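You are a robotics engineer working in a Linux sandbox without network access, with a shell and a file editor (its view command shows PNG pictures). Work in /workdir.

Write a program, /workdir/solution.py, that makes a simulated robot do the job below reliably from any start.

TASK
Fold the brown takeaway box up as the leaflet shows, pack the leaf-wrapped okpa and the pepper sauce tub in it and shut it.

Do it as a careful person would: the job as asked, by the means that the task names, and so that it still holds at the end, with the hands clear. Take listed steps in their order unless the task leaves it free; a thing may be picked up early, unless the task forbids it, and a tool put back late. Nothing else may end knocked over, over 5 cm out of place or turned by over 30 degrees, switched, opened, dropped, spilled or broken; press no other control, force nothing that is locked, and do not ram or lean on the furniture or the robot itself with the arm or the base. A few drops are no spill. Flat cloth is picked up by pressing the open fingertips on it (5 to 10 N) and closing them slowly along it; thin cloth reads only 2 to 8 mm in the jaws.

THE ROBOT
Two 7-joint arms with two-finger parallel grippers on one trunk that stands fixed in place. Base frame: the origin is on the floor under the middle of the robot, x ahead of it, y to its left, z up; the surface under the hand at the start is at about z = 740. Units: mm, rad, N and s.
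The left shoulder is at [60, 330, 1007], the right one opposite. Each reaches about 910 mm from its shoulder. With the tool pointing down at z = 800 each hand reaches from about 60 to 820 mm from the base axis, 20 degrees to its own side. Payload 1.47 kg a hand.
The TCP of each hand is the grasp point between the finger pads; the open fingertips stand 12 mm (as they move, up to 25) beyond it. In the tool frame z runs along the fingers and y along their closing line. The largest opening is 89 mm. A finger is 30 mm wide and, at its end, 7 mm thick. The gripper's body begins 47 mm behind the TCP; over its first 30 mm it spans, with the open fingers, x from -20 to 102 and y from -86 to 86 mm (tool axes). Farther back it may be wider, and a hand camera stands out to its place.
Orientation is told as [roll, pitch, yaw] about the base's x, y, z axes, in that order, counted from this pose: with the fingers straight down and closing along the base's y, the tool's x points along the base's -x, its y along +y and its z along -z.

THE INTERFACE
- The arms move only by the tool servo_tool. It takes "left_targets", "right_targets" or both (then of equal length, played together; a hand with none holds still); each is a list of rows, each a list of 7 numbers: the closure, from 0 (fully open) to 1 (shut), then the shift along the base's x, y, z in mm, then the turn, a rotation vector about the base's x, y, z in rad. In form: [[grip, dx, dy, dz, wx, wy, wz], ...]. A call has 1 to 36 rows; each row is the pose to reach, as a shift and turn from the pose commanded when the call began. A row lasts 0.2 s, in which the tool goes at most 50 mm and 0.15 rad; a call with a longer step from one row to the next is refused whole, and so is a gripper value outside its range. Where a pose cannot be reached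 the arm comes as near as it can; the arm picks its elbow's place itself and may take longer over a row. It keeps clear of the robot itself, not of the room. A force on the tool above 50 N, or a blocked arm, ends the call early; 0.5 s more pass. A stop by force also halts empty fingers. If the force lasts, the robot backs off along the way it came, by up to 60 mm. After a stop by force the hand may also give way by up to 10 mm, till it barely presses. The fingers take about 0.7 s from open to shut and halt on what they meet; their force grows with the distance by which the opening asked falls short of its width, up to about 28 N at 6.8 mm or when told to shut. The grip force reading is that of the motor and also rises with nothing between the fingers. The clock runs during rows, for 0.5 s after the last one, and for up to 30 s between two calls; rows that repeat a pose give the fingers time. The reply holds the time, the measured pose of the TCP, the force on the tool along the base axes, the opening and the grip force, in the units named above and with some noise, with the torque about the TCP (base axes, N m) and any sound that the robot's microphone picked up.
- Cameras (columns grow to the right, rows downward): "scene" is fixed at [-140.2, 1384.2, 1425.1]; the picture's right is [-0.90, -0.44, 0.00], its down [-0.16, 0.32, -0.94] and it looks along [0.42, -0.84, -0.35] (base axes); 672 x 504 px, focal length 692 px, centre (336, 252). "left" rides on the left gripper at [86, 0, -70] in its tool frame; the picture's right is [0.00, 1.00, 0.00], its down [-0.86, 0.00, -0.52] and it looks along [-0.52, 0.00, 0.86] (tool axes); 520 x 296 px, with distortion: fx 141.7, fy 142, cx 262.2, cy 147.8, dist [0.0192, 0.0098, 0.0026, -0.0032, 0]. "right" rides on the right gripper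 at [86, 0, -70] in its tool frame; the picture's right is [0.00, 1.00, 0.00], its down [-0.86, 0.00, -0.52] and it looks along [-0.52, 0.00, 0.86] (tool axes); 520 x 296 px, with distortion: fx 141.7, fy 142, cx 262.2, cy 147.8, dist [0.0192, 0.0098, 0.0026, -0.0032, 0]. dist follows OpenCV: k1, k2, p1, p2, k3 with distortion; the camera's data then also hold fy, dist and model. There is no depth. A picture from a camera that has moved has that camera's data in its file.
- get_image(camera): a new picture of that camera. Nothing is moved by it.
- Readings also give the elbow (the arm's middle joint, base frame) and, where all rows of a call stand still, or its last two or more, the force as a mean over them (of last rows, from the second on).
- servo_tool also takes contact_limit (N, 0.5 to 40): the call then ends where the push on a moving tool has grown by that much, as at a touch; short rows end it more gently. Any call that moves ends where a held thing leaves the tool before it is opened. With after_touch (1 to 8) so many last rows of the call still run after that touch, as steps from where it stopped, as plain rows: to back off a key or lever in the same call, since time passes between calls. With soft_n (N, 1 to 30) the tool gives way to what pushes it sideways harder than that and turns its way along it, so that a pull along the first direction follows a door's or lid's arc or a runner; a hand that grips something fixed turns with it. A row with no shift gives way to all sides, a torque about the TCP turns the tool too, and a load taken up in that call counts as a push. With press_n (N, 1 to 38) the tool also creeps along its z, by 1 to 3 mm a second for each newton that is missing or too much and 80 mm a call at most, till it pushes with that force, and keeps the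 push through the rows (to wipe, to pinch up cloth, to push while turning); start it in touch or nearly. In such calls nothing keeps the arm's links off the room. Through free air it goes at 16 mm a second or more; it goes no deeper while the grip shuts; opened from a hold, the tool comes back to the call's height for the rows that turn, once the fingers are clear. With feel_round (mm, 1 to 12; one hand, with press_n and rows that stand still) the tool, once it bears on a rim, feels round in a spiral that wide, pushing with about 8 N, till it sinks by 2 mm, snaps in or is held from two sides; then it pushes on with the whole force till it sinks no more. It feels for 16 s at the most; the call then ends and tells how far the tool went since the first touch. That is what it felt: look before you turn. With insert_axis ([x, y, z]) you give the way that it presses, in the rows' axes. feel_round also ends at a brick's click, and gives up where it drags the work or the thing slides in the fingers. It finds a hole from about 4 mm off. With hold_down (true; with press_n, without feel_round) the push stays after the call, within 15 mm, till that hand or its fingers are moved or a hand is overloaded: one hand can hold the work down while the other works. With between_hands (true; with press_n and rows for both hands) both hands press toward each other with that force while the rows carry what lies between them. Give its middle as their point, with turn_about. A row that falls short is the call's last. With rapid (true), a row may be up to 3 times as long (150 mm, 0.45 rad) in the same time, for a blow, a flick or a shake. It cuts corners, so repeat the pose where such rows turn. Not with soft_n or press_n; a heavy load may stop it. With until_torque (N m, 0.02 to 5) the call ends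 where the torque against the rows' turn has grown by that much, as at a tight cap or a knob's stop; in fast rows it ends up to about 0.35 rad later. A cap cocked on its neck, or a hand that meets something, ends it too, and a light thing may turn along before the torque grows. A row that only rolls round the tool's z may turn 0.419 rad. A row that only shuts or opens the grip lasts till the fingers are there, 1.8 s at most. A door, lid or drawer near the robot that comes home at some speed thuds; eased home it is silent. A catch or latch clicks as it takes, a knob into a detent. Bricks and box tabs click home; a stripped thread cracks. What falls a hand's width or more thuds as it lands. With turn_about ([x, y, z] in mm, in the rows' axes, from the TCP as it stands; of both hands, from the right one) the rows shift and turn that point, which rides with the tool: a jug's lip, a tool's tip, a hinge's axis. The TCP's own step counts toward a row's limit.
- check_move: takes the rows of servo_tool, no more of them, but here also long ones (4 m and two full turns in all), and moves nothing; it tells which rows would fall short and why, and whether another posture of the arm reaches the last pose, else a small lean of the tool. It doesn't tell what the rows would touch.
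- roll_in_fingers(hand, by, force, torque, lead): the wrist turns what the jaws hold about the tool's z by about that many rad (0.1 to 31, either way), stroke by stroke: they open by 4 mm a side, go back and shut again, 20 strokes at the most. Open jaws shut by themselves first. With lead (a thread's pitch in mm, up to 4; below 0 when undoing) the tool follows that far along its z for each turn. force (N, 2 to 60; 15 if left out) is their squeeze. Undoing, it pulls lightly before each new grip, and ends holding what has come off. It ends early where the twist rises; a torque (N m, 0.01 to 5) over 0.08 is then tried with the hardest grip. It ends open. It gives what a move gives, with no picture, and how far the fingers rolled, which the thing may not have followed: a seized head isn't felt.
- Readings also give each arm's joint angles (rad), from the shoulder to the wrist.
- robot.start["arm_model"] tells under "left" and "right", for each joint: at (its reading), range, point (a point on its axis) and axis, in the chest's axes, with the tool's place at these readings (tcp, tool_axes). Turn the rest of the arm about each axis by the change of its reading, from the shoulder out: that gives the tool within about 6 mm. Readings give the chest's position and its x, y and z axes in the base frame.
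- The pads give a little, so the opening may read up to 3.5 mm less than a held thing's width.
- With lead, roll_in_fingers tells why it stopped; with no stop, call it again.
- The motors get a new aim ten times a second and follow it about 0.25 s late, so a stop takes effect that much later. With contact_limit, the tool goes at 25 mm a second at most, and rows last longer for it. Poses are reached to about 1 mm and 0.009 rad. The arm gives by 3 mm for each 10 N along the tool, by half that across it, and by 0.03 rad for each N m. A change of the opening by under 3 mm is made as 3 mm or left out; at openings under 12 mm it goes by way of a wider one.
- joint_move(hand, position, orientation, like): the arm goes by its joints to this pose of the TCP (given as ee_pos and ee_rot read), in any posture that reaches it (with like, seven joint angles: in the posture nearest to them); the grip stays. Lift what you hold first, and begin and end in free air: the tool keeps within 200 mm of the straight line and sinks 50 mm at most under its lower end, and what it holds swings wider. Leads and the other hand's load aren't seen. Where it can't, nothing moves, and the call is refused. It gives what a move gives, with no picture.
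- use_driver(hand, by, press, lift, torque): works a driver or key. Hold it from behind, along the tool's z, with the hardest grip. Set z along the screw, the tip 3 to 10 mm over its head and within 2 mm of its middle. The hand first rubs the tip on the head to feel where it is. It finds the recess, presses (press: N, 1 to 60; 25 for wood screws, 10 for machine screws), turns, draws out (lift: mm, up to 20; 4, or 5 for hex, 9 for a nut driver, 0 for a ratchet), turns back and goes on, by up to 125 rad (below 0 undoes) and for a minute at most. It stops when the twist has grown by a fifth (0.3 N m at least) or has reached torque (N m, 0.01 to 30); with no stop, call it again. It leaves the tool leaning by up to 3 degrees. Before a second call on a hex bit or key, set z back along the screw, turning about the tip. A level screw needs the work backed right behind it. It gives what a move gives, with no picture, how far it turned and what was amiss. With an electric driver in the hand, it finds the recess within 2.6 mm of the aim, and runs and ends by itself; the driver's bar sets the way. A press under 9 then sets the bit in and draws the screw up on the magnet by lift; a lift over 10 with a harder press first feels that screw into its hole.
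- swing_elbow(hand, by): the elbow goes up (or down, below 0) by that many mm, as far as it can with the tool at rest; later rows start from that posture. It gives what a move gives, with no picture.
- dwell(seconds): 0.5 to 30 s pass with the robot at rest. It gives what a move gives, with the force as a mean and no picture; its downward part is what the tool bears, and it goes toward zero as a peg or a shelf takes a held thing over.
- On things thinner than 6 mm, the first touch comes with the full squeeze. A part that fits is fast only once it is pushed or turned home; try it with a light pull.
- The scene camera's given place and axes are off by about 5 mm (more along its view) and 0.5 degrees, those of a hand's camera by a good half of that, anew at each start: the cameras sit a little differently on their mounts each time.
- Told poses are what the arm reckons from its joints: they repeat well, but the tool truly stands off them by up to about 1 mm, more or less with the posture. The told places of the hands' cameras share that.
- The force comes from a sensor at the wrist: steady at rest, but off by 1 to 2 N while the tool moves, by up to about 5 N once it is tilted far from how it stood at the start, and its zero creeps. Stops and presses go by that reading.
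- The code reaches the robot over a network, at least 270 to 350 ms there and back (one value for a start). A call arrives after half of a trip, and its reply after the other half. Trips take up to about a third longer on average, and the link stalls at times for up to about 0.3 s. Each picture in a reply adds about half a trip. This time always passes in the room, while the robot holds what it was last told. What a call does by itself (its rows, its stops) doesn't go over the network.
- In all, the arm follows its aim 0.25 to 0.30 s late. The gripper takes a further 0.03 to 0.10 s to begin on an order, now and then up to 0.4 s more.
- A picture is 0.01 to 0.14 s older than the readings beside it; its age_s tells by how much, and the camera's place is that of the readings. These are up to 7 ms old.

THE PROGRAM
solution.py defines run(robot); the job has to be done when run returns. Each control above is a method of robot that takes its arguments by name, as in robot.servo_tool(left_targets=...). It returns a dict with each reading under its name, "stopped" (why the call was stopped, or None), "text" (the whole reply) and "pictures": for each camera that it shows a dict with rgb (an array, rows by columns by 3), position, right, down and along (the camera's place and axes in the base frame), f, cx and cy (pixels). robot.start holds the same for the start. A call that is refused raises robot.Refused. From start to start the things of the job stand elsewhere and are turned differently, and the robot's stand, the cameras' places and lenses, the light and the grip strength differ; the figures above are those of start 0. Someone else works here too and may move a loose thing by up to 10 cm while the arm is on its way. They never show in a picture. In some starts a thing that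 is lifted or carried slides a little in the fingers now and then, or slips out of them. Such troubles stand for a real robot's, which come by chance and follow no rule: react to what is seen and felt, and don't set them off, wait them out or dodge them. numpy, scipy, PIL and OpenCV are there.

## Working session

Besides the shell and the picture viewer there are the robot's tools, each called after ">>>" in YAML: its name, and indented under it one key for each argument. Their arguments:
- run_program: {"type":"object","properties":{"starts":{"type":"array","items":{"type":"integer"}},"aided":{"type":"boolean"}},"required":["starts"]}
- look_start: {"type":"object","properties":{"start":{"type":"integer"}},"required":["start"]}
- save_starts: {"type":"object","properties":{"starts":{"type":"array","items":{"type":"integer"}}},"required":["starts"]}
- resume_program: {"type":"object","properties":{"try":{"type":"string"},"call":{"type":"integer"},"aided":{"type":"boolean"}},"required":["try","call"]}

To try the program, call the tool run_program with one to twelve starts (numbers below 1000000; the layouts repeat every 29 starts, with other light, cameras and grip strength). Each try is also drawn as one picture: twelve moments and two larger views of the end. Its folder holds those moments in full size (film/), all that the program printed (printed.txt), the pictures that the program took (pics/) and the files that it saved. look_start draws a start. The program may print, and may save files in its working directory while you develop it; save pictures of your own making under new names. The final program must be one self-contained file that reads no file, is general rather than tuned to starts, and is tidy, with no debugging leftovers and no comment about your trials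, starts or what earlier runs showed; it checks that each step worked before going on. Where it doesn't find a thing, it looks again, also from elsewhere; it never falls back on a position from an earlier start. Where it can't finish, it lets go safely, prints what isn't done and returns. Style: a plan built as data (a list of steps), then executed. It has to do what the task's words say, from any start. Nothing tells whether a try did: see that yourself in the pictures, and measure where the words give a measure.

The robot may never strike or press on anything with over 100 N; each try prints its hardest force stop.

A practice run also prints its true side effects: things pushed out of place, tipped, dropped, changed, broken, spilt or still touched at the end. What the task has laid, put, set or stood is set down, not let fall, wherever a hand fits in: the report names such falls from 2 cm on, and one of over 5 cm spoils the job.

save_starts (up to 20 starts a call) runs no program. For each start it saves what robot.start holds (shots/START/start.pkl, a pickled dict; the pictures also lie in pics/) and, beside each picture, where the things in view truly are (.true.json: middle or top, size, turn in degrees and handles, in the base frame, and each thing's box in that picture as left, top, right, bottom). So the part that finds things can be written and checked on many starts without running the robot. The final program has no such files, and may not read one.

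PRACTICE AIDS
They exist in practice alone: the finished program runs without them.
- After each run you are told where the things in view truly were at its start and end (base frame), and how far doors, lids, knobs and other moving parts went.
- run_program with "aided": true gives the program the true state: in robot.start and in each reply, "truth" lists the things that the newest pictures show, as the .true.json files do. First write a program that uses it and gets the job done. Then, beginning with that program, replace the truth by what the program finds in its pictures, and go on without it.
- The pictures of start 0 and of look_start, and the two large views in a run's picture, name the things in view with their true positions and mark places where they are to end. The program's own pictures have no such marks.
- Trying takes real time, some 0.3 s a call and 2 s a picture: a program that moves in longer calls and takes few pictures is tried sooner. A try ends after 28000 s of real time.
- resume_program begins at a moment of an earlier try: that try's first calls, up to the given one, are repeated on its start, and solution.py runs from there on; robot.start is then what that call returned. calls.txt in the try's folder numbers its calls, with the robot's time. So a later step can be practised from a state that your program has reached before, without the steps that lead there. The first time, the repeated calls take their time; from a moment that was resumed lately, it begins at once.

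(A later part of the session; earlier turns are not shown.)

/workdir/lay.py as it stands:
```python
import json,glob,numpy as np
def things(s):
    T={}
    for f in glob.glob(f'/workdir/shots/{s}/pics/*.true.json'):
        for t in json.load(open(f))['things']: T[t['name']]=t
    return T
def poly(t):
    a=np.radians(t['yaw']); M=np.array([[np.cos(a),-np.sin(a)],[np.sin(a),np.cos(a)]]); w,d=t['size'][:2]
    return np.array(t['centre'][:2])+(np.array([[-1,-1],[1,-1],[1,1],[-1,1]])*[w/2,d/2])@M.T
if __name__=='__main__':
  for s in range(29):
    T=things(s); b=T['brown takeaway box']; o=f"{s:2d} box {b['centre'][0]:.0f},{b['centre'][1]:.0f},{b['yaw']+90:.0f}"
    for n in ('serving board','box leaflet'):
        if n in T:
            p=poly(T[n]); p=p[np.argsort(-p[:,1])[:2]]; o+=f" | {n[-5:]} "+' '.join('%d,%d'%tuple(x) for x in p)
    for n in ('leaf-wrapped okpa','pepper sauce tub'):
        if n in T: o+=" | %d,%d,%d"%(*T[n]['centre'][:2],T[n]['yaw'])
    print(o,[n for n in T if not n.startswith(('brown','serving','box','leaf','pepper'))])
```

```bash
cd /workdir && cat src/p5_fold.py dev.py build.py
```

```text
# ---------------------------------------------------------------- ways to work on the box
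# Each class is one way of doing a step. poses(frame) gives the pairs of poses that have to be
# free for it with the box at that place, and run(job) does it.

class Pinch:
    """A hand that pinches a side wall."""

    def __init__(self, hand, side, yaw):
        self.hand, self.side, self.yaw, self.s = hand, side, yaw, SIGN[side]

    def pose(self, frame, height=16, gap=0, slope=87, u=0, pitch=0):
        out, up = cs(slope) * height
        return frame.pose(u, self.s * (SIDE + out), CARD / 2 + up, self.yaw, (pitch, self.s * (90 - slope)), gap)

    def take(self, job, u=0, pitch=0):
        rig, hand = job.rig, self.hand
        job.travel(hand, drawn_back(self.pose(job.box.frame, gap=44, u=u, pitch=pitch), 110))
        job.look(hand)
        slope = min(job.box.angles[f'{self.side} side'] + 4, 87)
        astride = self.pose(job.box.frame, gap=44, slope=slope, u=u, pitch=pitch)
        rig.go({hand: [drawn_back(astride, 55), astride]}, step=20, wait=1)
        rig.holding.add(hand)
        rig.go({hand: [self.pose(job.box.frame, gap=gap, u=u, pitch=pitch) for gap in (30, 20, 10, 0)]}, wait=4)
        if not 1 < rig.pose(hand)[6] < 9:
            raise Failed('the side wall is not in the fingers')

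    def release(self, job):
        job.rig.grip(self.hand, 24)
        job.rig.withdraw(self.hand)


def slide_box(job, goal):
    """Take the box by a side wall and slide it to the goal, round whatever is in the way."""
    start = job.box.frame
    change = start.change_to(goal)
    paths = []
    for via in product((0, -60, 60), (0, 60, 120, -60), (0, -0.5, 0.5)):
        middle = start.place + change / 2 + np.multiply(via, [1, 1, change[2]])
        places = np.r_[np.linspace(start.place, middle, 6), np.linspace(middle, start.place + change, 6)[1:]]
        paths.append([Frame(*place) for place in places])
    pinches = [Pinch(hand, side, yaw) for hand, side, yaw in product(HANDS, HANDS, (180, 0))
               if job.box.angles[f'{side} side'] > 60]

    def clearance(choice, floor):
        path, pinch = choice
        gaps = [job.room.query(Box(frame, job.box.angles).placed())[0].min() for frame in path]
        least = min(ROOMY, min(gaps) + max(0, ROOMY - min(gaps[0], gaps[-1])))
        if least <= floor:
            return least
        return min(least, job.clearance([{pinch.hand: pinch.pose(frame, gap=44)} for frame in path], floor))

    path, pinch = best_of(product(paths, pinches), clearance)
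    job.make_room(pinch.hand, [pinch.pose(frame) for frame in path])
    pinch.take(job)
    path[0] = job.box.frame
    job.rig.go({pinch.hand: [pinch.pose(frame, 17.5) for frame in path]}, step=15, turn=4, wait=2)
    job.box = Box(goal, job.box.angles)
    pinch.release(job)
    job.look(pinch.hand)


def best_of(choices, clearance):
    """The first choice with plenty of room, or else the one with most."""
    best, most = None, -ROOMY
    for choice in choices:
        room = clearance(choice, most)
        if room > most:
            best, most = choice, room
        if most >= ROOMY:
            break
    if best is None:
        raise Failed('there is no room to work')
    return best


class EdgeWork:
    """One hand lifts a flat flap by its edge while the other holds the box down."""

    def __init__(self, hand, yaw, crease, outward, length, hold):
        self.hand, self.holder, self.yaw, self.length, self.hold = hand, OTHER[hand], yaw, length, hold
        self.crease, self.outward = np.array(crease, float), np.array(outward, float)

    def holding(self, frame, w=CARD):
        u, v, yaw, lean = self.hold
        return resting_on(frame.pose(u, v, 0, yaw, lean), w)

    def pad(self, frame, out, w, lean=5, gap=44):
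        """The pose with the outer pad's lower edge this far out from the crease, and this high."""
        back, up = gap / 2 * cs(lean)
        return frame.pose(*self.crease + self.outward * (out - back), w + up, self.yaw, self.outward * lean, gap)

    def hover(self, frame):
        return self.pad(frame, self.length + 6, 100)

    def take_hold(self, job):
        job.travel(self.hand, self.hover(job.box.frame))
        job.travel(self.holder, self.holding(job.box.frame, 110))
        job.look(self.hand, self.holder)
        job.rig.hold_down(self.holder, self.holding(job.box.frame), 30)
        job.look(self.hand)

    def touch_table(self, job):
        """Bring the pad down beside the flap's edge. Gives the height at which it grazes the table."""
        rig, frame, out = job.rig, job.box.frame, self.length + 6
        rig.go({self.hand: [self.pad(frame, out, 25), self.pad(frame, out, 5)]}, wait=2)
        unloaded, w = rig.force(self.hand), 0.5
        while w > -3.5:
            rig.go({self.hand: self.pad(frame, out, w)}, step=2, wait=2)
            if (rig.force(self.hand) - unloaded)[2] > 1.3:
                break
            w -= 0.8
        return w, unloaded

    def catch(self, job, push, angles):
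        """Press the pad against the edge and raise it by friction. Gives whether it came along."""
        rig, frame = job.rig, job.box.frame
        outward = frame.axes @ np.r_[self.outward, 0]
        w, unloaded = self.touch_table(job)
        rows = [self.pad(frame, 6 + self.length * cs(angle)[0], w + (self.length - 3) * cs(angle)[1])
                for angle in [0] * 12 + list(angles)]
        rig.go({self.hand: rows}, wait=1, press_n=push, insert_axis=(-outward).tolist())
        return np.linalg.norm(rig.force(self.hand) - unloaded) > 2

    def back_off(self, job):
        job.rig.go({self.hand: shifted(job.rig.aims[self.hand], job.box.frame.axes @ np.r_[self.outward * 24, 0])},
                   step=10, wait=3)
        job.rig.settle(self.hand)


class FoldFlap(EdgeWork):
    """Lift a flap, fold it well beyond upright and let it spring back."""

    def __init__(self, name, hand, yaw, hold):
        crease, outward = PANELS[name][1:3]
        super().__init__(hand, yaw, (hold[0], crease[1]), outward, WALL, hold)
        self.name, self.overfold = name, 151

    def behind(self, frame, angle):
        """The pose with the pad on the flap's outer face."""
        out, up = (self.length - 10) * cs(angle) + CARD / 2 * cs(angle - 90)
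        return self.pad(frame, out, CARD / 2 + up, np.interp(angle, [70, 120], [5, 28]))

    def poses(self, frame):
        mine = (self.behind(frame, self.overfold), self.pad(frame, self.length + 16, 0), self.hover(frame))
        return [{self.hand: pose, self.holder: self.holding(frame)} for pose in mine] + [
            {self.hand: self.hover(frame), self.holder: self.holding(frame, 110)}]

    def raise_edge(self, job):
        """Each catch leaves the edge a little higher, till the pad can take it half way up."""
        for push, top in ((11, 28), (8, 50), (12, 28), (8, 50)):
            caught = self.catch(job, push, np.linspace(0, top, 7)[1:])
            self.back_off(job)
            if caught and top > 45:
                return
        raise Failed(f'the edge of the {self.name} does not come up')

    def run(self, job):
        rig, hand = job.rig, self.hand
        self.take_hold(job)
        frame, angle = job.box.frame, job.box.angles[self.name]
        if angle < 30:
            self.raise_edge(job)
            rig.go({hand: [self.pad(frame, self.length + 8, 4)] + [self.behind(frame, a) for a in (15, 30, 45)]}, step=10)
        else:
            rig.go({hand: [self.pad(frame, self.length + 6, 30), self.behind(frame, min(angle - 20, 60))]}, step=15)
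        rig.go({hand: [self.behind(frame, a) for a in np.linspace(60, self.overfold, 12)]})
        rig.dwell(9)
        rig.go({hand: [self.behind(frame, a) for a in np.linspace(self.overfold, self.overfold / 2, 6)]})
        rig.withdraw(hand)
        rig.withdraw(self.holder)
        job.box = job.box.with_angles({self.name.replace('side', f'{end} ear'): -15 for end in ('front', 'back')})
        job.inspect([self.name])


def side_folds(job):
    """The ways to raise a side wall that is still down."""
    points = job.box.placed()
    raised = cKDTree(np.vstack([points[points[:, 2] > TABLE + 8], [0, 0, 0]]))
    stances = ((0, 0, 22), (0, 0, 10), (-40, -22, 8), (40, 22, 8))
    for (u, lengthwise, away), swap, yaw, holder_yaw, side in product(
            stances, (False, True), (180, 0), (180, 0, 90, -90), HANDS):
        hold = (u, -38 * SIGN[side], holder_yaw, (lengthwise, -away * SIGN[side]))
        way = FoldFlap(f'{side} side', OTHER[side] if swap else side, yaw, hold)
        pose = way.holding(job.box.frame)
        if job.box.angles[way.name] < 75 and gap_to(raised, hand_balls(tcp_of(pose), tool_axes(pose), 0)) > 3:
            yield way


class FoldEars:
    """Push both ears of a side wall round while the other hand pinches the opposite wall."""

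    def __init__(self, side):
        self.hand, self.s = side, SIGN[side]
        self.pinch = Pinch(OTHER[side], OTHER[side], 180)
        self.ears = {f'{side} front ear': -1, f'{side} back ear': 1}

    def behind(self, frame, end, angle, height=22, off=0):
        """The pose with a corner of the shut fingers on the ear's outer face."""
        out, up = cs(82)
        upward, inward, outward = np.array([0, self.s * out, up]), np.array([0, -self.s * up, out]), end * X
        along, across = 40 * cs(angle) + (CARD / 2 + off) * cs(angle - 90)
        corner = np.array([end * 73.2, self.s * SIDE, CARD / 2]) + height * upward + along * outward + across * inward
        return frame.pose(*corner + 15 * outward + np.interp(angle, [90, 91], [-12, 12]) * inward, 180, (0, self.s * 8))

    def poses(self, frame):
        return [{self.hand: self.behind(frame, end, angle, height, off), self.pinch.hand: self.pinch.pose(frame)}
                for end in (1, -1) for angle, height, off in ((0, 22, 19), (0, 90, 19), (95, 22, 0))]

    def run(self, job):
        rig, hand = job.rig, self.hand
        flat = {name: end for name, end in self.ears.items() if job.box.angles[name] < 65}
        job.travel(hand, self.behind(job.box.frame, next(iter(flat.values()), -1), 0, 110, 19))
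        self.pinch.take(job)
        job.look(hand)
        frame = job.box.frame
        for end in flat.values():
            rig.go({hand: [self.behind(frame, end, 0, height, 19) for height in (80, 22)]})
            rig.go({hand: [self.behind(frame, end, a) for a in (*range(0, 91, 10), *np.linspace(91, 160, 8))]}, step=8)
            rig.dwell(8)
            rig.go({hand: [self.behind(frame, end, a) for a in (140, 120, 100)] + [self.behind(frame, end, 100, 80)]})
        rig.withdraw(hand)
        self.pinch.release(job)
        job.box = job.box.with_angles(dict.fromkeys(flat, 87) | {f'{hand} side': 74, f'{OTHER[hand]} side': 87})
        job.inspect(flat)


class RollFront(EdgeWork):
    """Raise the front wall, roll its inner half over the ears and press the tabs into their slots."""

    def __init__(self):
        super().__init__('right', -90, (-END, 0), (-1, 0), 105.4, (35, 0, 90, (22, 0)))

    def inner_pad(self, frame, u, w, lean, gap):
        back, down = gap / 2 * cs(lean)
        return frame.pose(u - back, 0, w - down, self.yaw, (-lean, 0), gap)

    def finger_back(self, frame, out, w, lean=25, gap=0):
        return self.inner_pad(frame, *np.array([-END - out, w]) - 7 * cs(lean), lean, gap)

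    def rolling(self, frame, angle, lean):
        """The jaws astride the upright wall, with the inner wall turned down by this angle."""
        u, w = np.array([-68.8, 51.4]) + 34 * cs(-angle) + CARD / 2 * cs(90 - angle)
        return self.inner_pad(frame, u, w, lean, (u + 79) / cs(lean)[0])

    def palm(self, frame, w, gap, lean=53):
        return frame.pose(-78.6 + gap / 2, 5, w, self.yaw, (0, -lean), gap)

    def poses(self, frame):
        mine = (self.finger_back(frame, 125, 9), self.rolling(frame, 15, 14), self.rolling(frame, 75, 1),
                self.palm(frame, 20, 14), self.hover(frame))
        return [{self.hand: pose, self.holder: self.holding(frame)} for pose in mine]

    def run(self, job):
        rig, hand = job.rig, self.hand
        self.take_hold(job)
        frame = job.box.frame
        self.catch(job, 11, (3, 6, 9))
        kink = [self.pad(frame, 44 + 54 * cs(angle)[0], 50 * cs(angle)[1]) for angle in range(25, 66, 5)]
        rig.go({hand: kink}, step=3)
        rig.go({hand: [self.pad(frame, 95, 45), self.pad(frame, 115, 45), self.hover(frame)]}, wait=2)
        rig.settle(hand)
        job.box = job.box.with_angles({'wall top': 8})
        job.fit([job.view(hand)], ['inner wall'])
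        frame = job.box.frame
        rig.go({hand: [self.finger_back(frame, 125, w) for w in (70, 9)]}, wait=2)
        rig.go({hand: [self.finger_back(frame, *point) for point in (
            (96, 9), (91, 22), (82, 38), (65, 58), (44, 73), (21, 80, 20), (0, 83, 15, 20), (-14, 82, 15, 40),
            (-27, 77, 15, 47), (-38, 66, 18, 47))]}, step=5)
        for turn in ((0, 20), (15, 14), (30, 8), (45, 5), (60, 3), (75, 1)):
            rig.go({hand: self.rolling(frame, *turn)}, step=4, wait=2)
        rig.go({hand: self.palm(frame, 22, 13, 0)}, step=4, wait=4)
        rig.go({hand: [self.palm(frame, 26, 13, 25), self.palm(frame, 33, 13)]}, step=3, turn=4, wait=2)
        rig.heard = ''
        for gap in (9, 0, 15, 0, 15, 0, 15):
            rig.go({hand: opened(rig.aims[hand], gap)}, wait=10, press_n=36, hold_down=True, insert_axis=[0, 0, -1])
            if rig.heard.count('click') >= 2:
                break
        rig.go({hand: self.palm(frame, 40, 18)}, step=4, wait=3)
        rig.withdraw(hand)
        rig.withdraw(self.holder)
        job.box = job.box.with_angles({'front wall': 89, 'wall top': 87, 'inner wall': 93, 'left side': 89, 'right side': 89})
        job.inspect()




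# ================================================================ practice harness (not part of the final program)
import base64, pickle, traceback, time
STATE = None
def log(*a):
    with open('log.txt', 'a') as f: print(*a, file=f)
def short(name): return ''.join(w[0] for w in name.split()).upper()
class Proxy:
    def __init__(s, robot):
        s.r = robot; s.start = robot.start; s.Refused = robot.Refused; s.n = STATE['call'] if STATE else 0; s.T = {}; s.t = 0; s.job = None; s.prev = ''
        s.keep(robot.start)
    def keep(s, r):
        for t in r.get('truth') or []: s.T[t['name'].replace('brown takeaway box ', '')] = t
        s.t = r.get('time', s.t)
    def frame(s):
        b = s.T.get('brown takeaway box')
        return Frame(*b['centre'][:2], b['yaw'] + 90) if b else (s.job.box.frame if s.job.box else WORLD)
    def angles(s): return {short(n): round(t['now']) for n, t in sorted(s.T.items()) if abs(t.get('now', 0)) > 1.6}
    def __getattr__(s, name):
        def call(**kw):
            try: r = getattr(s.r, name)(**kw)
            except s.Refused as e:
                log('   REFUSED', name, str(e)[:200]); raise
            s.n += 1; s.keep(r)
            if name == 'get_image': return r
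            F = s.frame(); rig = s.job.rig; old = rig.reading; rig.reading = r
            hands = [h for h in HANDS if h + '_targets' in kw or kw.get('hand') == h or name == 'dwell']
            o = '%d %s' % (s.n, 'J' if name == 'joint_move' else 'D' if name == 'dwell' else 'P' if 'press_n' in kw else 's')
            for h in hands:
                o += ' %s:%.0f,%.0f,%.1f g%.0f' % (h[0], *F.local(rig.pose(h)[:3]), rig.pose(h)[6])
                f = rig.force(h) @ F.axes
                if np.abs(f).max() > 1.5: o += ' F%.0f,%.0f,%.0f' % tuple(f)
            c = gap_between(rig.balls('left'), rig.balls('right')); c2 = min(gap_to(s.job.room, rig.balls(h)) for h in HANDS)
            if c < 12: o += ' ARMS%.0f' % c
            if c2 < 5: o += ' ROOM%.0f' % c2
            rig.reading = old
            A = s.angles(); P = getattr(s, 'A', None) if 'A' in s.__dict__ else {}
            ch = [k for k in sorted(set(A) | set(P)) if abs(A.get(k, 0) - P.get(k, 0)) >= 2]
            s.A = {**P, **{k: A.get(k, 0) for k in ch}}
            o += ''.join(' %s=%d' % (k, A.get(k, 0)) for k in ch)
            b = s.T.get('brown takeaway box')
            if b:
                now = np.array([*b['centre'], b['yaw'] + 90, b['tilt']])
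                if 'B' not in s.__dict__ or np.abs(now - s.B).max() >= 2: s.B = now; o += ' box=%d,%d,%d,%d,t%d' % tuple(now)
            ex = [l[:150] for l in r['text'].split('\n') if l and not l.startswith(('time', 'left_', 'right_', 'chest', 'left joints', 'right joints', 'taken', 'stops so', 'hardest', 'head pan'))]
            if ex or name == 'joint_move': o += ' j%s' % np.round(r[hands[0] + '_joint angles'], 1)
            log(o, *(ex if ex else ()))
            return r
        return call
_fit_box = fit_box
def fit_box(views, box, slack=None, calibrate=False):
    b, shares, doubt = _fit_box(views, box, slack, calibrate); F = PX.frame(); A = PX.angles()
    d = np.r_[F.local(b.frame.origin)[:2], wrap(b.frame.heading - F.heading)]
    off = ''.join(' %s %.0f/%d' % (short(n), a, A.get(short(n).replace('F', 'LF') if n == 'flap' else short(n).replace('W', 'LW') if 'wing' in n else short(n), 0)) for n, a in b.angles.items() if slack and slack.get(n, 0) > 2)
    log('   fit', ''.join(v.hand[0] for v in views), 'err %.1f,%.1f,%.1f' % tuple(d), 'share', np.round(shares, 2), 'doubt %.1f' % doubt['place'], off, *(['mount', views[0].mount.round(1)] if calibrate else []))
    return b, shares, doubt
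_best_of = best_of
def best_of(choices, clearance):
    t = time.time(); c = _best_of(choices, clearance); dt = time.time() - t
    def tell(x):
        if isinstance(x, Frame): return str(x.place.round())
        if isinstance(x, list): return 'via %s' % x[len(x) // 2].place.round()
        return type(x).__name__ + str({k: v for k, v in vars(x).items() if k in ('hand', 'side', 'name', 'yaw', 'hold')}) if hasattr(x, '__dict__') else str(x)
    log('   chose', *map(tell, c if isinstance(c, tuple) else [c]), 'room %.0f' % clearance(c, -99), '%.1fs' % dt); return c
_init = Failed.__init__
def _failed(self, *a): _init(self, *a); log('   FAILED', *a)
Failed.__init__ = _failed
def save(job, tag):
    st = dict(call=PX.n, time=PX.t, place=job.box.frame.place, angles=job.box.angles, mounts=job.mounts, room=np.array(job.room.data, np.float32), board=job.board.place,
              aims=job.rig.aims, holding=job.rig.holding, packed=job.packed, start={k: PX.start[k] for k in ('arm_model', 'chest position')}, T=PX.T)
    pickle.dump(st, open('state_%s.pkl' % tag, 'wb'))
_do = do
def do(job, step):
    if STATE and step.done(job): return
    k = PLAN.index(step); log('== step', k, step.title, 'call', PX.n, 't=%.0f' % PX.t, PX.angles()); save(job, k); _do(job, step)
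_Job = Job
class Job(_Job):
    def __init__(s, robot):
        super().__init__(robot); robot.job = s
        if STATE:
            s.box = Box(Frame(*STATE['place']), STATE['angles']); s.mounts = STATE['mounts']; s.room = cKDTree(STATE['room']); s.board = Frame(*STATE['board'])
            s.rig.aims = STATE['aims']; s.rig.holding = STATE['holding']; s.packed = STATE['packed']
    def survey(s):
        if not STATE: super().survey()
_run = run
def run(robot):
    global PX
    PX = Proxy(robot)
    if STATE: PX.start = {**robot.start, **STATE['start']}; PX.T = {**STATE['T'], **PX.T}
    try:
        if 'experiment' in globals(): experiment(Job(PX))
        else: _run(PX)
    except Exception:
        log(*[l.strip()[-60:] for l in traceback.format_exc().split('\n') if 'File' in l or 'Error' in l][-5:])
    log('== end call', PX.n, 't=%.0f' % PX.t, PX.angles())
    if PX.job.box and PX.job.board: save(PX.job, 'end')
    print('t=%.0f' % PX.t, PX.angles())
"""build.py            dev build;  build.py final;  build.py RUN TAG [exp.py]  resume build;  build.py - - exp.py"""
import sys,glob,pickle,base64,py_compile
src=''.join(open(f).read() for f in sorted(glob.glob('/workdir/src/p*.py')))
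a=sys.argv[1:]
if a[:1]!=['final']:
    dev=open('/workdir/dev.py').read()
    if a and a[0]!='-':
        d=glob.glob(f'/workdir/runs/{a[0]}*')[0]; raw=open(f'{d}/state_{a[1]}.pkl','rb').read(); st=pickle.loads(raw)
        dev=dev.replace('STATE = None','STATE = pickle.loads(base64.b64decode(%r))'%base64.b64encode(raw))
        line=[l for l in open(d+'/calls.txt') if l.split()[0]==str(st['call'])]
        print('resume try',d.split('/')[-1],'call',st['call'],'t=%.1f'%st['time'],line)
    src+=dev
    if len(a)>2: src+=open(a[2]).read()
open('/workdir/solution.py','w').write(src); py_compile.compile('/workdir/solution.py',doraise=True)
```

```bash
cd /workdir && cat e_close_ok.py; echo ------; cat steps.py | head -220; echo; cat mock.py mock_extra.py
```

```text
def item(b,name):
    b.last={**b.last,'truth':b.r.get_image(camera='right')['truth']}; t=truth(b.last)[name]; return t
def lg(b,t):
    r=b.last; log(t,r['right_finger_gap'],r['right_finger_force'],r['right_ft_force'],r['right_ee_pos'][2])
def run(robot):
    b=start(robot); F=Frame((455,107),86)
    b.go(right=F(-130,0,140,yaw=-360,lean=(-25,0),gap=50))
    R=lambda u,w,lean=25: F(u-15*cs(lean)[0],0,w-15*cs(lean)[1],yaw=-360,lean=(-lean,0),gap=50)
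    b.go(right=[R(-90,80),R(-90,42),R(-79,42)],step=15); rep(b,F,'stop')
    way=[lid_push(F,bw,l,lean,gap,s,-4) for bw,l,lean,s,gap in [(40,5,55,100,0),(50,8,55,85,0),(65,10,50,72,0),(80,12,45,72,0),(88,18,40,72,0),(90,30,40,72,30)]]
    b.go(left=[F(260,0,110,yaw=90,lean=(55,0))]+way,step=10,turn=4,wait=1); rep(b,F,'up')
    b.go(left=lid_push(F,90,45,38,70,72,-4),step=10,turn=4,wait=1); rep(b,F,'45')
    b.go(left=lid_vee(F,58),step=5,turn=4,wait=2); rep(b,F,'vee58')
    b.go(right=[R(-105,50),R(-105,85)],step=15); rep(b,F,'away')
    b.go(left=lid_vee(F,66),step=5,turn=4,wait=2); rep(b,F,'vee66'); b.pic('right')
    T=lambda l,phi,r,d: R(*(flap_pt(l,phi,r)+[d,0]))
    for phi,d in ((74,-4),(85,0),(95,2),(104,4)):
        b.go(right=T(66,phi,22,d),step=3,wait=2); rep(b,F,f'phi{phi}')
    for l in (70,74,77):
        b.go(right=T(l,104,18,4),left=lid_vee(F,l+1),step=3,wait=2); rep(b,F,f'both{l}')
    b.go(right=[R(-85,80),R(-190,130)],step=10,wait=1); rep(b,F,'free')
    for l in (82,86,90,93):
        b.go(left=lid_vee(F,l),step=3,wait=2); rep(b,F,f'vee{l}')
    dwell(b,9); rep(b,F,'dwell'); q=b.q['left'].copy()
    for d in (6,15,60):
        b.go(left=q+np.r_[-axes(q)[:,2]*d,0,0,0,0],step=5,wait=3); rep(b,F,f'up{d}')
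    dwell(b,15); b.pic('left'); rep(b,F,'dwell')
------
def drop(q):
    """how far the lowest fingertip corner lies under the tip point"""
    R=axes(q); return abs(R[2,0])*15+abs(R[2,1])*(q[6]/2+2)
def force(b,h): return np.array(b.last[h+'_ft_force'])
def press(b,h,n):
    f0=force(b,h)[2]; b.go(**{h:up(b.q[h],-9)},step=4,wait=2)
    for i in range(4):
        f=force(b,h)[2]-f0
        if abs(f-n)<3: break
        k=max(1.2,f/max(b.now(h)[2]-b.q[h][2],1)); b.go(**{h:up(b.q[h],-np.clip((n-f)/k,-6,8))},step=4,wait=2)
def hold(b,h,q,n=24):
    q=up(q,drop(q)+2.8); jm(b,h,up(q,110)); b.go(**{h:[up(q,15),up(q,5)]},wait=2); press(b,h,n)
def release(b,h,d=130):
    b.go(**{h:[up(b.q[h],35),up(b.q[h],d)]},wait=2); sync(b,h)
def cs(t): return np.cos(np.radians(t)),np.sin(np.radians(t))

def dwell(b,t): b.last=b.r.dwell(seconds=t)

def seek(b,h,pose,x,axis,n,f0,tol=1.5):
    """move along pose(x) (x falling) till the force along axis is n; returns x"""
    for i in range(6):
        b.go(**{h:pose(x)},step=2,wait=2); f=(force(b,h)-f0)@axis
        if abs(f-n)<tol: break
        x-=np.clip((n-f)/2.5,-3,3 if f>1 else 1.5)
    return x
def sync(b,h): b.q[h]=np.r_[b.now(h)[:6],b.q[h][6]]
def catch_edge(b,h,F,c,o,L,yaw,n=10,top=32):
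    c=np.array(c,float); o=np.array(o,float); O=F.M@np.r_[o,0]
    P=lambda d,w,lean=5,gap=44: pad(F,*(c+o*d),w,o,lean,gap,yaw)
    jm(b,h,P(L+5,90))
    b.go(**{h:[P(L+5,25),P(L+5,5)]},wait=2); f0=force(b,h)
    w=seek(b,h,lambda w:P(L+5,w),0.5,Z,2.5,f0,1.2); rep(b,F,f' down{w:.1f}')
    rows=[P(L+5,w)]*9+[P(L*cs(t)[0]+5,w+L*cs(t)[1]) for t in np.linspace(0,top,13)[1:]]
    q0=b.q[h].copy()
    b.go(**{h:rows},wait=1,press_n=n,insert_axis=(-O).tolist()); rep(b,F,' up')
    ok=(force(b,h)-f0)@O>4
    q=b.q[h].copy(); q[:3]+=O*24; b.go(**{h:q},step=8,wait=3); sync(b,h); rep(b,F,' out')
    if not ok: log("pass 1 lost")
    return P
def lift_edge(b,h,F,c,o,L,yaw,upto=52):
    P=catch_edge(b,h,F,c,o,L,yaw)
    b.go(**{h:[P(L+8,L*.3),P(L+8,1.5),P(L+1,1.5)]},step=10,wait=1); rep(b,F,' back')
    arc=lambda t: P(L*cs(t)[0]-np.interp(t,[12,20,35,60],[3,7,7,3]),max(1.5,(L-3)*cs(t)[1]-8))
    b.go(**{h:[arc(t) for t in np.arange(16,upto+1,4)]}); rep(b,F,f' arc{upto}')
    return P
def fold_flap(b,h,F,c,o,L,yaw,over,lean2=28):
    r=L-10
    P=lift_edge(b,h,F,c,o,L,yaw)
    A=lambda t: P(r*cs(t)[0]+1.4*cs(t)[1],1.4+r*cs(t)[1]-1.4*cs(t)[0],np.interp(t,[70,120],[5,lean2]))
    b.go(**{h:[A(t) for t in np.linspace(70,over,12)]}); dwell(b,9); rep(b,F,' over')
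    b.go(**{h:[A(t) for t in np.linspace(over,over*0.5,6)]},wait=1); rep(b,F,' off')
    release(b,h)
def fold_side(b,h,over=135):
    s=side(h); F=true_frame(b.last); o=other(h)
    hq=F(0,-45,0,yaw=-180,lean=(0,-28)) if s>0 else F(0,45,0,yaw=180,lean=(0,10))
    hold(b,o,hq); rep(b,F,'hold'); F=true_frame(b.last)
    fold_flap(b,h,F,(0,s*91.5),(0,s),50.2,180*s,over)
    release(b,o); rep(b,F,'done')
def wall_grip(F,s,z,gap,sig=87,u=0): return F(u,s*(91.5+z*cs(sig)[0]),1.4+z*cs(sig)[1],yaw=180*s,lean=(0,s*(90-sig)),gap=gap)
def pinch_side(b,h,F):
    s=side(h); jm(b,h,wall_grip(F,s,130,40)); b.go(**{h:wall_grip(F,s,16,40)},wait=1); b.go(**{h:[wall_grip(F,s,16,g) for g in (30,20,10,0)]},wait=4); rep(b,F,'pinch')
def unpinch(b,h):
    q=b.q[h].copy(); q[6]=30; b.go(**{h:q},wait=3); q=q.copy(); q[:3]-=axes(q)[:,2]*120; b.go(**{h:q})
def shift(b,G):
    F=true_frame(b.last); pinch_side(b,'left',F)
    b.go(left=[wall_grip(F,1,17.5,0),wall_grip(G,1,17.5,0)],step=15,turn=4,wait=2); rep(b,G,'moved'); unpinch(b,'left')
def fold_ear(b,h,F,k,sig=82,over=160,first=True):
    s=side(h); c,n_=cs(sig); e=np.array([0,s*c,n_]); n=np.array([0,-s*n_,c]); U=np.array([k,0,0.]); o=np.array([k*73.2,s*91.5,1.4])
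    def E(a,m,z=22,r=40,back=0):
        ca,sa=cs(a); p=o+e*z+(U*ca+n*sa)*r+(U*sa-n*ca)*(1.4+back)+U*15+n*12*m
        return F(*p,yaw=180*s,lean=(0,s*(90-sig)))
    (jm(b,h,E(0,-1,80,back=12)) if first else b.go(**{h:E(0,-1,80,back=12)}))
    b.go(**{h:[E(0,-1,back=12)]}); 
    b.go(**{h:[E(a,-1) for a in range(0,91,10)]+[E(a,1) for a in np.linspace(90,over,8)]},step=8); dwell(b,8); rep(b,F,' ear')
    b.go(**{h:[E(a,1) for a in np.linspace(over,100,4)]+[E(100,1,80)]}); rep(b,F,' off')
def fold_ears(b,h):
    o=other(h); F=true_frame(b.last); pinch_side(b,o,F); F=true_frame(b.last)
    fold_ear(b,h,F,-1); fold_ear(b,h,F,1,first=False)
    release(b,h,40); unpinch(b,o); rep(b,F,'done')
def two(F,outer,inner,yaw):
    """hand closing along u with the pads' lower edges at outer=(u,w) and inner=(u,w)"""
    a,c=np.array(outer,float),np.array(inner,float); d=c-a; m=(a+c)/2
    return F(m[0],0,m[1],yaw=yaw,lean=(-np.degrees(np.arctan2(d[1],d[0])),0),gap=np.hypot(*d))
def kink_front(b,F,yaw):
    L=105.4; P,pre=catch_edge(b,'right',F,(-76.6,0),(-1,0),L,yaw,11)
    b.go(right=[P(L-13,14)]+[P(50+54*cs(t)[0]-13,50*cs(t)[1]) for t in range(25,66,5)],step=3); rep(b,F,'kink')
    b.go(right=[P(L-10,45),P(L+10,45),P(L+10,70)]); rep(b,F,'off')
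def roll_front(b,F,yaw):
    h='right'
    def I(u,w,lean=0,gap=50):
        c,s=cs(lean); q=F(u-gap/2*c,0,w-gap/2*s,yaw=yaw,lean=(-lean,0),gap=gap); return q
    def B(d,w,lean=25,gap=0): return I(-76.6-d-7*cs(lean)[0],w-7*cs(lean)[1],lean,gap)
    b.go(right=[B(125,70),B(125,9)],wait=2)
    b.go(right=[B(96,9),B(91,22),B(82,38)],step=5); rep(b,F,' a30')
    b.go(right=[B(65,58),B(44,73)],step=6); rep(b,F,' a60')
    b.go(right=[B(21,80,20),B(0,83,15,20)],step=6); rep(b,F,' a90')
    b.go(right=[B(-14,82,15,40),B(-27,77,15,47)],step=5); rep(b,F,' roll1')
    b.go(right=[B(-38,66,18,47)],step=4); rep(b,F,' roll2')
    for be,lam in ((0,20),(15,14),(30,8),(45,5),(60,3),(75,1)):
        c,s=cs(be); p=(-69.8+34*c+1.4*s+1,51.4-34*s+1.4*c); g=(p[0]+79)/cs(lam)[0]
        b.go(right=I(*p,lam,g),step=4,wait=2); rep(b,F,f' be{be} gap{b.last["right_finger_gap"]}')
    b.go(right=F(-72.5,0,22,yaw=yaw,gap=13),step=4,wait=4); rep(b,F,f' loose gap{b.last["right_finger_gap"]}')
def hold2(b,h,q,n=24):
    q=up(q,drop(q)+2.8); jm(b,h,up(q,110)); b.go(**{h:[up(q,15),up(q,2)]},wait=2)
    b.go(**{h:b.q[h]},wait=10,press_n=n,hold_down=True,insert_axis=[0,0,-1])
def pinch_front(b,h,F,v=0,lean=0,yaw=-90):
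    Q=lambda w,g: F(-73.2,v,w,yaw=yaw,lean=(0,lean),gap=g)
    jm(b,h,Q(130,40)); b.go(**{h:Q(22,40)},wait=1); b.go(**{h:[Q(22,g) for g in (30,20,10,0)]},wait=4)
def chain(bw,l,s,off=0):
    """point at s along the lid, off towards its inner face"""
    a,c=np.array(cs(bw)),np.array(cs(bw+l)); return np.array([76.6,1.5])+49.9*a+s*c+off*np.array([-c[1],c[0]])
def crease_back(b,F,sig=0):
    def W(bw,gap,off=15):
        u,w=chain(bw,0,88,0); p=np.array([u,87,w]); n=np.array([-cs(bw)[1],0,cs(bw)[0]]); d=n*cs(sig)[0]+Y*cs(sig)[1]
        q=F(*(p+d*off),yaw=180,lean=(30-bw,sig),gap=gap); return q
    jm(b,'left',W(0,30,100)); b.go(left=W(0,30),wait=1); b.go(left=W(0,0),wait=4); rep(b,F,'wing')
    b.go(left=[W(t,0) for t in np.linspace(0,65,14)],step=10,turn=4,wait=1); rep(b,F,f'bw')
    dwell(b,8); b.go(left=[W(t,0) for t in (60,50,40)],step=10,turn=4,wait=1); b.go(left=W(38,30),wait=3); b.go(left=[W(38,30,100),up(W(38,30,100),60)]); rep(b,F,'off')
def lid_push(F,bw,l,lean,gap=0,s=72,off=-2,yaw=90):
    """front fingertip's pad edge on the lid's outer face"""
    u,w=chain(bw,l,s,off); c,n=cs(lean); return F(u+gap/2*c,0,w-gap/2*n,yaw=yaw,lean=(lean,0),gap=gap)
def lid_vee(F,l,s=72,off=-2,back=(78.5,40),yaw=90):
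    a=chain(90,l,s,off); d=np.array(back)-a; m=a+d/2
    return F(m[0],0,m[1],yaw=yaw,lean=(-np.degrees(np.arctan2(d[1],d[0])),0),gap=np.hypot(*d))
def flap_pt(l,phi,r,off=1.5):
    d=np.array(cs(90+l+phi)); return chain(90,l,143.2)+r*d+off*np.array([d[1],-d[0]])
def vee_front(b,F):
    def V(u,w,lean,gap):
        c,s=cs(lean); return F(u-gap/2*c,0,w-gap/2*s,yaw=-90,lean=(-lean,0),gap=gap)
    b.go(right=[V(-71,100,35,14),V(-71,55,35,14)],wait=3); b.go(right=V(-70,47,35,14),step=3,wait=2); return V
def chain(bw,l,s,off=0):
    """point at s along the lid, off towards its inner face"""
    a,c=np.array(cs(bw)),np.array(cs(bw+l)); return np.array([76.6,1.5])+49.9*a+s*c+off*np.array([-c[1],c[0]])
def crease_back(b,F,sig=0):
    def W(bw,gap,off=15):
        u,w=chain(bw,0,88,0); p=np.array([u,87,w]); n=np.array([-cs(bw)[1],0,cs(bw)[0]]); d=n*cs(sig)[0]+Y*cs(sig)[1]
        q=F(*(p+d*off),yaw=180,lean=(30-bw,sig),gap=gap); return q
    jm(b,'left',W(0,30,100)); b.go(left=W(0,30),wait=1); b.go(left=W(0,0),wait=4); rep(b,F,'wing')
    b.go(left=[W(t,0) for t in np.linspace(0,65,14)],step=10,turn=4,wait=1); rep(b,F,f'bw')
    dwell(b,3); b.go(left=[W(t,0) for t in (60,50,40)],step=10,turn=4,wait=1); b.go(left=W(38,30),wait=3); b.go(left=[W(38,30,100),up(W(38,30,100),60)]); rep(b,F,'off')
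def lid_push(F,bw,l,lean,gap=0,s=72,off=-2,yaw=90):
    """front fingertip's pad edge on the lid's outer face"""
    u,w=chain(bw,l,s,off); c,n=cs(lean); return F(u+gap/2*c,0,w-gap/2*n,yaw=yaw,lean=(lean,0),gap=gap)
def lid_vee(F,l,s=72,off=-2,back=(78.5,40),yaw=90):
    a=chain(90,l,s,off); d=np.array(back)-a; m=a+d/2
    return F(m[0],0,m[1],yaw=yaw,lean=(-np.degrees(np.arctan2(d[1],d[0])),0),gap=np.hypot(*d))
def flap_pt(l,phi,r,off=1.5):
    d=np.array(cs(90+l+phi)); return chain(90,l,143.2)+r*d+off*np.array([d[1],-d[0]])

import pickle,sys,glob,time,os
from lay import things
G={}; exec(''.join(open(f).read() for f in sorted(glob.glob('src/p*.py'))),G); globals().update({k:v for k,v in G.items() if not k.startswith('__')})
NOM={'side':87,'ear':87,'inner wall':22,'wing':92,'flap':72,'back wall':42}
class Mock:
    class Refused(Exception): pass
    def __init__(s,start):
        s.start=start; s.r={k:v for k,v in start.items() if k.startswith(('left_','right_'))}; s.arms={h:Arm(start,h) for h in HANDS}; s.worst=[99,99]; s.job=None; s.nj=0
    def put(s,h,tcp,axes,j=None):
        s.r[h+'_ee_pos']=tcp; s.r[h+'_ee_rot']=Rotation.from_matrix(axes@FINGERS_DOWN).as_euler('xyz')
        if j is None: j=s.arms[h].solve(pose_of(tcp,axes,s.r[h+'_finger_gap']))
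        if j is None: print('   NOIK',h,s.job.box.frame.local(tcp).round()); return
        if abs(j[6]-s.r[h+'_joint angles'][6])>3 and s.servo: print('   J7 WRAP',h)
        s.r[h+'_joint angles']=j
        B=[s.arms[k].balls(np.array(s.r[k+'_joint angles']),s.r[k+'_finger_gap']) for k in HANDS]
        s.worst=np.minimum(s.worst,[gap_between(*B),min(gap_to(s.job.room,b) for b in B)])
    def reply(s): return {**s.r,'stopped':None,'text':'heard: click, click'}
    def dwell(s,seconds): return s.reply()
    def joint_move(s,hand,position,orientation,like):
        s.nj+=1; s.servo=False; s.put(hand,np.array(position),Rotation.from_euler('xyz',orientation).as_matrix()@FINGERS_DOWN,np.array(like)); return s.reply()
    def servo_tool(s,**kw):
        s.servo=True
        for h in HANDS:
            rows=kw.get(h+'_targets')
            if not rows: continue
            assert len(rows)<=36; R=np.array([[0]*7]+rows); assert np.linalg.norm(np.diff(R[:,1:4],axis=0),axis=1).max()<=50,'step'
            Q=Rotation.from_rotvec(R[:,4:]); assert (Q[1:]*Q[:-1].inv()).magnitude().max()<=0.15,'turn'
            p=np.array(s.r[h+'_ee_pos']); A=Rotation.from_euler('xyz',s.r[h+'_ee_rot']).as_matrix()@FINGERS_DOWN
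            for r in rows[::-1][::5][::-1]:
                s.r[h+'_finger_gap']=max(3,(1-r[0])*89); s.put(h,p+r[1:4],Rotation.from_rotvec(r[4:]).as_matrix()@A)
            s.r[h+'_ft_force']=-np.array(kw.get('insert_axis',[0,0,0]))*kw.get('press_n',0)
        return s.reply()
class MJob(Job):
    def view(s,hand): return None
    def fit(s,views,unknown=(),**k):
        s.box=s.box.with_angles({n:v for n in unknown for k,v in NOM.items() if n.endswith(k)})
    def survey(s):
        s.overview(); t=T['brown takeaway box']; s.box=Box(Frame(*t['centre'][:2],t['yaw']+90))
        V=[View(start['pictures'][h],h,np.zeros(6),np.array([[0,0,0,1.]])) for h in HANDS]
        t=T.get('serving board'); s.board=Frame(*t['centre'][:2],t['yaw']) if t else Frame(460,-220,10)
        t=T.get('box leaflet'); lf=find_leaflet(V)
        if t: lf=Frame(*Frame(*t['centre'][:2],t['yaw']+90).point([-96.5,0,0])[:2],t['yaw']+90)
        s.room=cKDTree(obstacle_points(V,s.board,lf))
        for hand in ('right','left'):
            n=len(s.views_from(hand, SIGN[hand] * np.array([0, 90, 180, 270, 45, 135]), 3, 20, 130)); assert n==3,n
exec(open('mock_extra.py').read()) if os.path.exists('mock_extra.py') else None
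bo=G['best_of']
def best_of(choices,clearance):
    c=bo(choices,clearance); r=clearance(c,-99)
    if isinstance(c[0],Frame): out.append('%d,%d,%d'%tuple(c[0].place)+(' %s>%s y%d h%d/%d'%(c[1].hand[0],c[1].name[0],c[1].yaw,c[1].hold[2],np.hypot(*c[1].hold[3])) if isinstance(c[1],FoldFlap) and 'side' in c[1].name else '')+(' r%d'%r if r<14 else ''))
    elif isinstance(c[0],list): out.append('<%s%s%s>'%(c[1].hand[0],c[1].side[0],' r%d'%r if r<14 else ''))
    return c
G['best_of']=best_of
for s in (map(int,sys.argv[1:]) if len(sys.argv)>1 else range(29)):
    start=pickle.load(open(f'shots/{s}/start.pkl','rb')); T=things(s); out=[]; t0=time.time()
    m=Mock(start); job=m.job=MJob(m)
    try:
        job.survey()
        for step in PLAN:
            if not step.done(job): do(job,step)
            out.append('|')
    except Failed as e: out.append('FAILED %s'%e)
    print(s,*out,'worst',np.round(m.worst),'J',m.nj,'%.0fs'%(time.time()-t0),flush=True)
if os.environ.get('V'):
    _tr=MJob.travel
    def travel(s,hand,pose):
        try: _tr(s,hand,pose)
        except Failed:
            print('travel',hand,s.box.frame.local(s.rig.pose(hand)[:3]).round(),'->',s.box.frame.local(pose[:3]).round(),pose[3:].round(),s.rig.arms[hand].solve(pose),s.rig.holding); raise
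    MJob.travel=travel
```

View /workdir/start0/pics/000_scene.png

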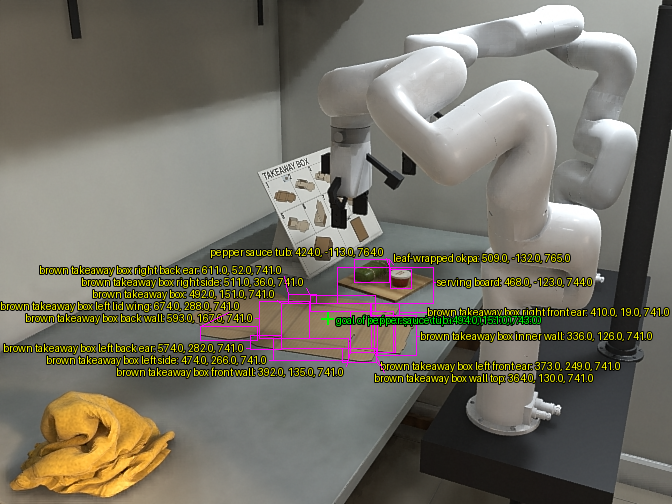

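```bash
cd /workdir && ls pics v runs | head -120; ./L | cut -c1-180 | tail -40; cat L
```

```text
pics:

runs:
003_start10
004_start10
005_start21
006_start21
007_start21
008_start21
009_start21
010_start21
011_start21
012_start21
013_start20
014_start20
015_start20
016_start20
017_start20
018_start20
019_start20
020_start20
021_start20
022_start20
023_start20
024_start20
025_start20
026_start20
027_start20
028_start20
029_start20
030_start20
031_start20
032_start20
033_start20
034_start20
035_start20
036_start20
037_start20
038_start20
039_start20
040_start20
041_start20
042_start20
043_start20
044_start20
045_start20
046_start20
047_start20
048_start20
049_start20

v:
a.png
b.png
m.png
m1.png
m1.txt
m2.png
m2.txt
113 J l:-15,-1,157.6 g24 j[-1.7  0.6  2.1  2.4 -0.6  1.1  0.8]
114 s l:-15,-1,169.4 g89
   fit l err 0.7,-1.9,-0.1 share [0.99] doubt 0.6  RFE 86/86 RBE 88/88
== step 3 turn the left ears in call 115 t=268 {'LBE': -18, 'LFE': -18, 'LS': 87, 'RBE': 88, 'RFE': 86, 'RS': 71}
   chose [450. 215.   0.] FoldEars{'hand': 'left'} room 15 0.1s
   chose via [440. 214.  -0.] Pinch{'hand': 'left', 'side': 'left', 'yaw': 180} room 15 0.0s
116 J l:1,96,138.6 g89 j[-1.9  0.6  2.   2.5 -0.6  1.   0.5]
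117 s l:1,96,127.6 g44
   fit l err 1.1,-2.0,-0.1 share [0.98] doubt 0.4 
119 s l:1,92,17.5 g44
120 s l:1,92,18.0 g3 F-1,1,3
121 s l:1,92,18.7 g3 box=449,216,742,0,t0
122 s l:1,92,19.0 g24
123 s l:1,95,130.1 g24
   fit l err 1.6,-0.9,-0.1 share [0.98] doubt 0.4 
125 J l:1,94,259.3 g24 j[-2.   0.6  2.2  2.2 -0.4  1.3  0.4]
126 J l:-127,138,105.6 g24 j[ 0.5 -0.7 -0.7  2.8 -0.4  1.   0.2]
127 s l:-126,139,105.7 g0
128 J r:1,-99,126.7 g0 j[ 0.3  0.5  0.6  1.7 -0.3  1.   1. ]
129 s r:1,-99,127.5 g44
   fit r err 0.2,-0.1,-0.2 share [0.98] doubt 0.4 
131 s r:-0,-95,16.5 g44
132 s r:0,-92,17.8 g3 RS=87
   fit l err 0.5,-1.6,0.3 share [0.99] doubt 0.6 
134 s l:-128,125,18.4 g0
135 s l:-51,66,26.9 g0 LFE=149 LS=77
136 D l:-51,66,27.1 g0 r:-1,-92,17.7 g3 F0,-0,3
137 s l:-83,49,87.3 g0 LFE=88
138 s l:133,129,24.3 g0 F-0,3,11 LS=73
139 s l:53,66,27.2 g0 LBE=150 LS=77
140 D l:53,66,27.2 g0 r:0,-92,17.7 g3 F-2,-1,5 LBE=148 LS=75
141 s l:83,50,87.6 g0 LBE=88
142 s l:83,57,131.8 g0
143 s r:-1,-92,17.3 g24
144 s r:-1,-95,129.7 g24
145 J r:-0,-386,288.9 g24 j[ 1.  -0.2 -0.6  2.  -0.1  1.3 -1.1]
146 s r:-0,-386,290.3 g0
   FAILED there is no free way for the left arm
File "solution.py", line 1180, in do File "solution.py", line 1075, in run File "solution.py", line 825, in inspect File "solution.py", line 820, in views_from File "solution.py", 
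== end call 146 t=356 {'LBE': 88, 'LFE': 88, 'LS': 75, 'RBE': 88, 'RFE': 86, 'RS': 86}
#!/bin/bash
d=$(ls -d /workdir/runs/*/ | tail -1); echo $d; cat $d/log.txt
```

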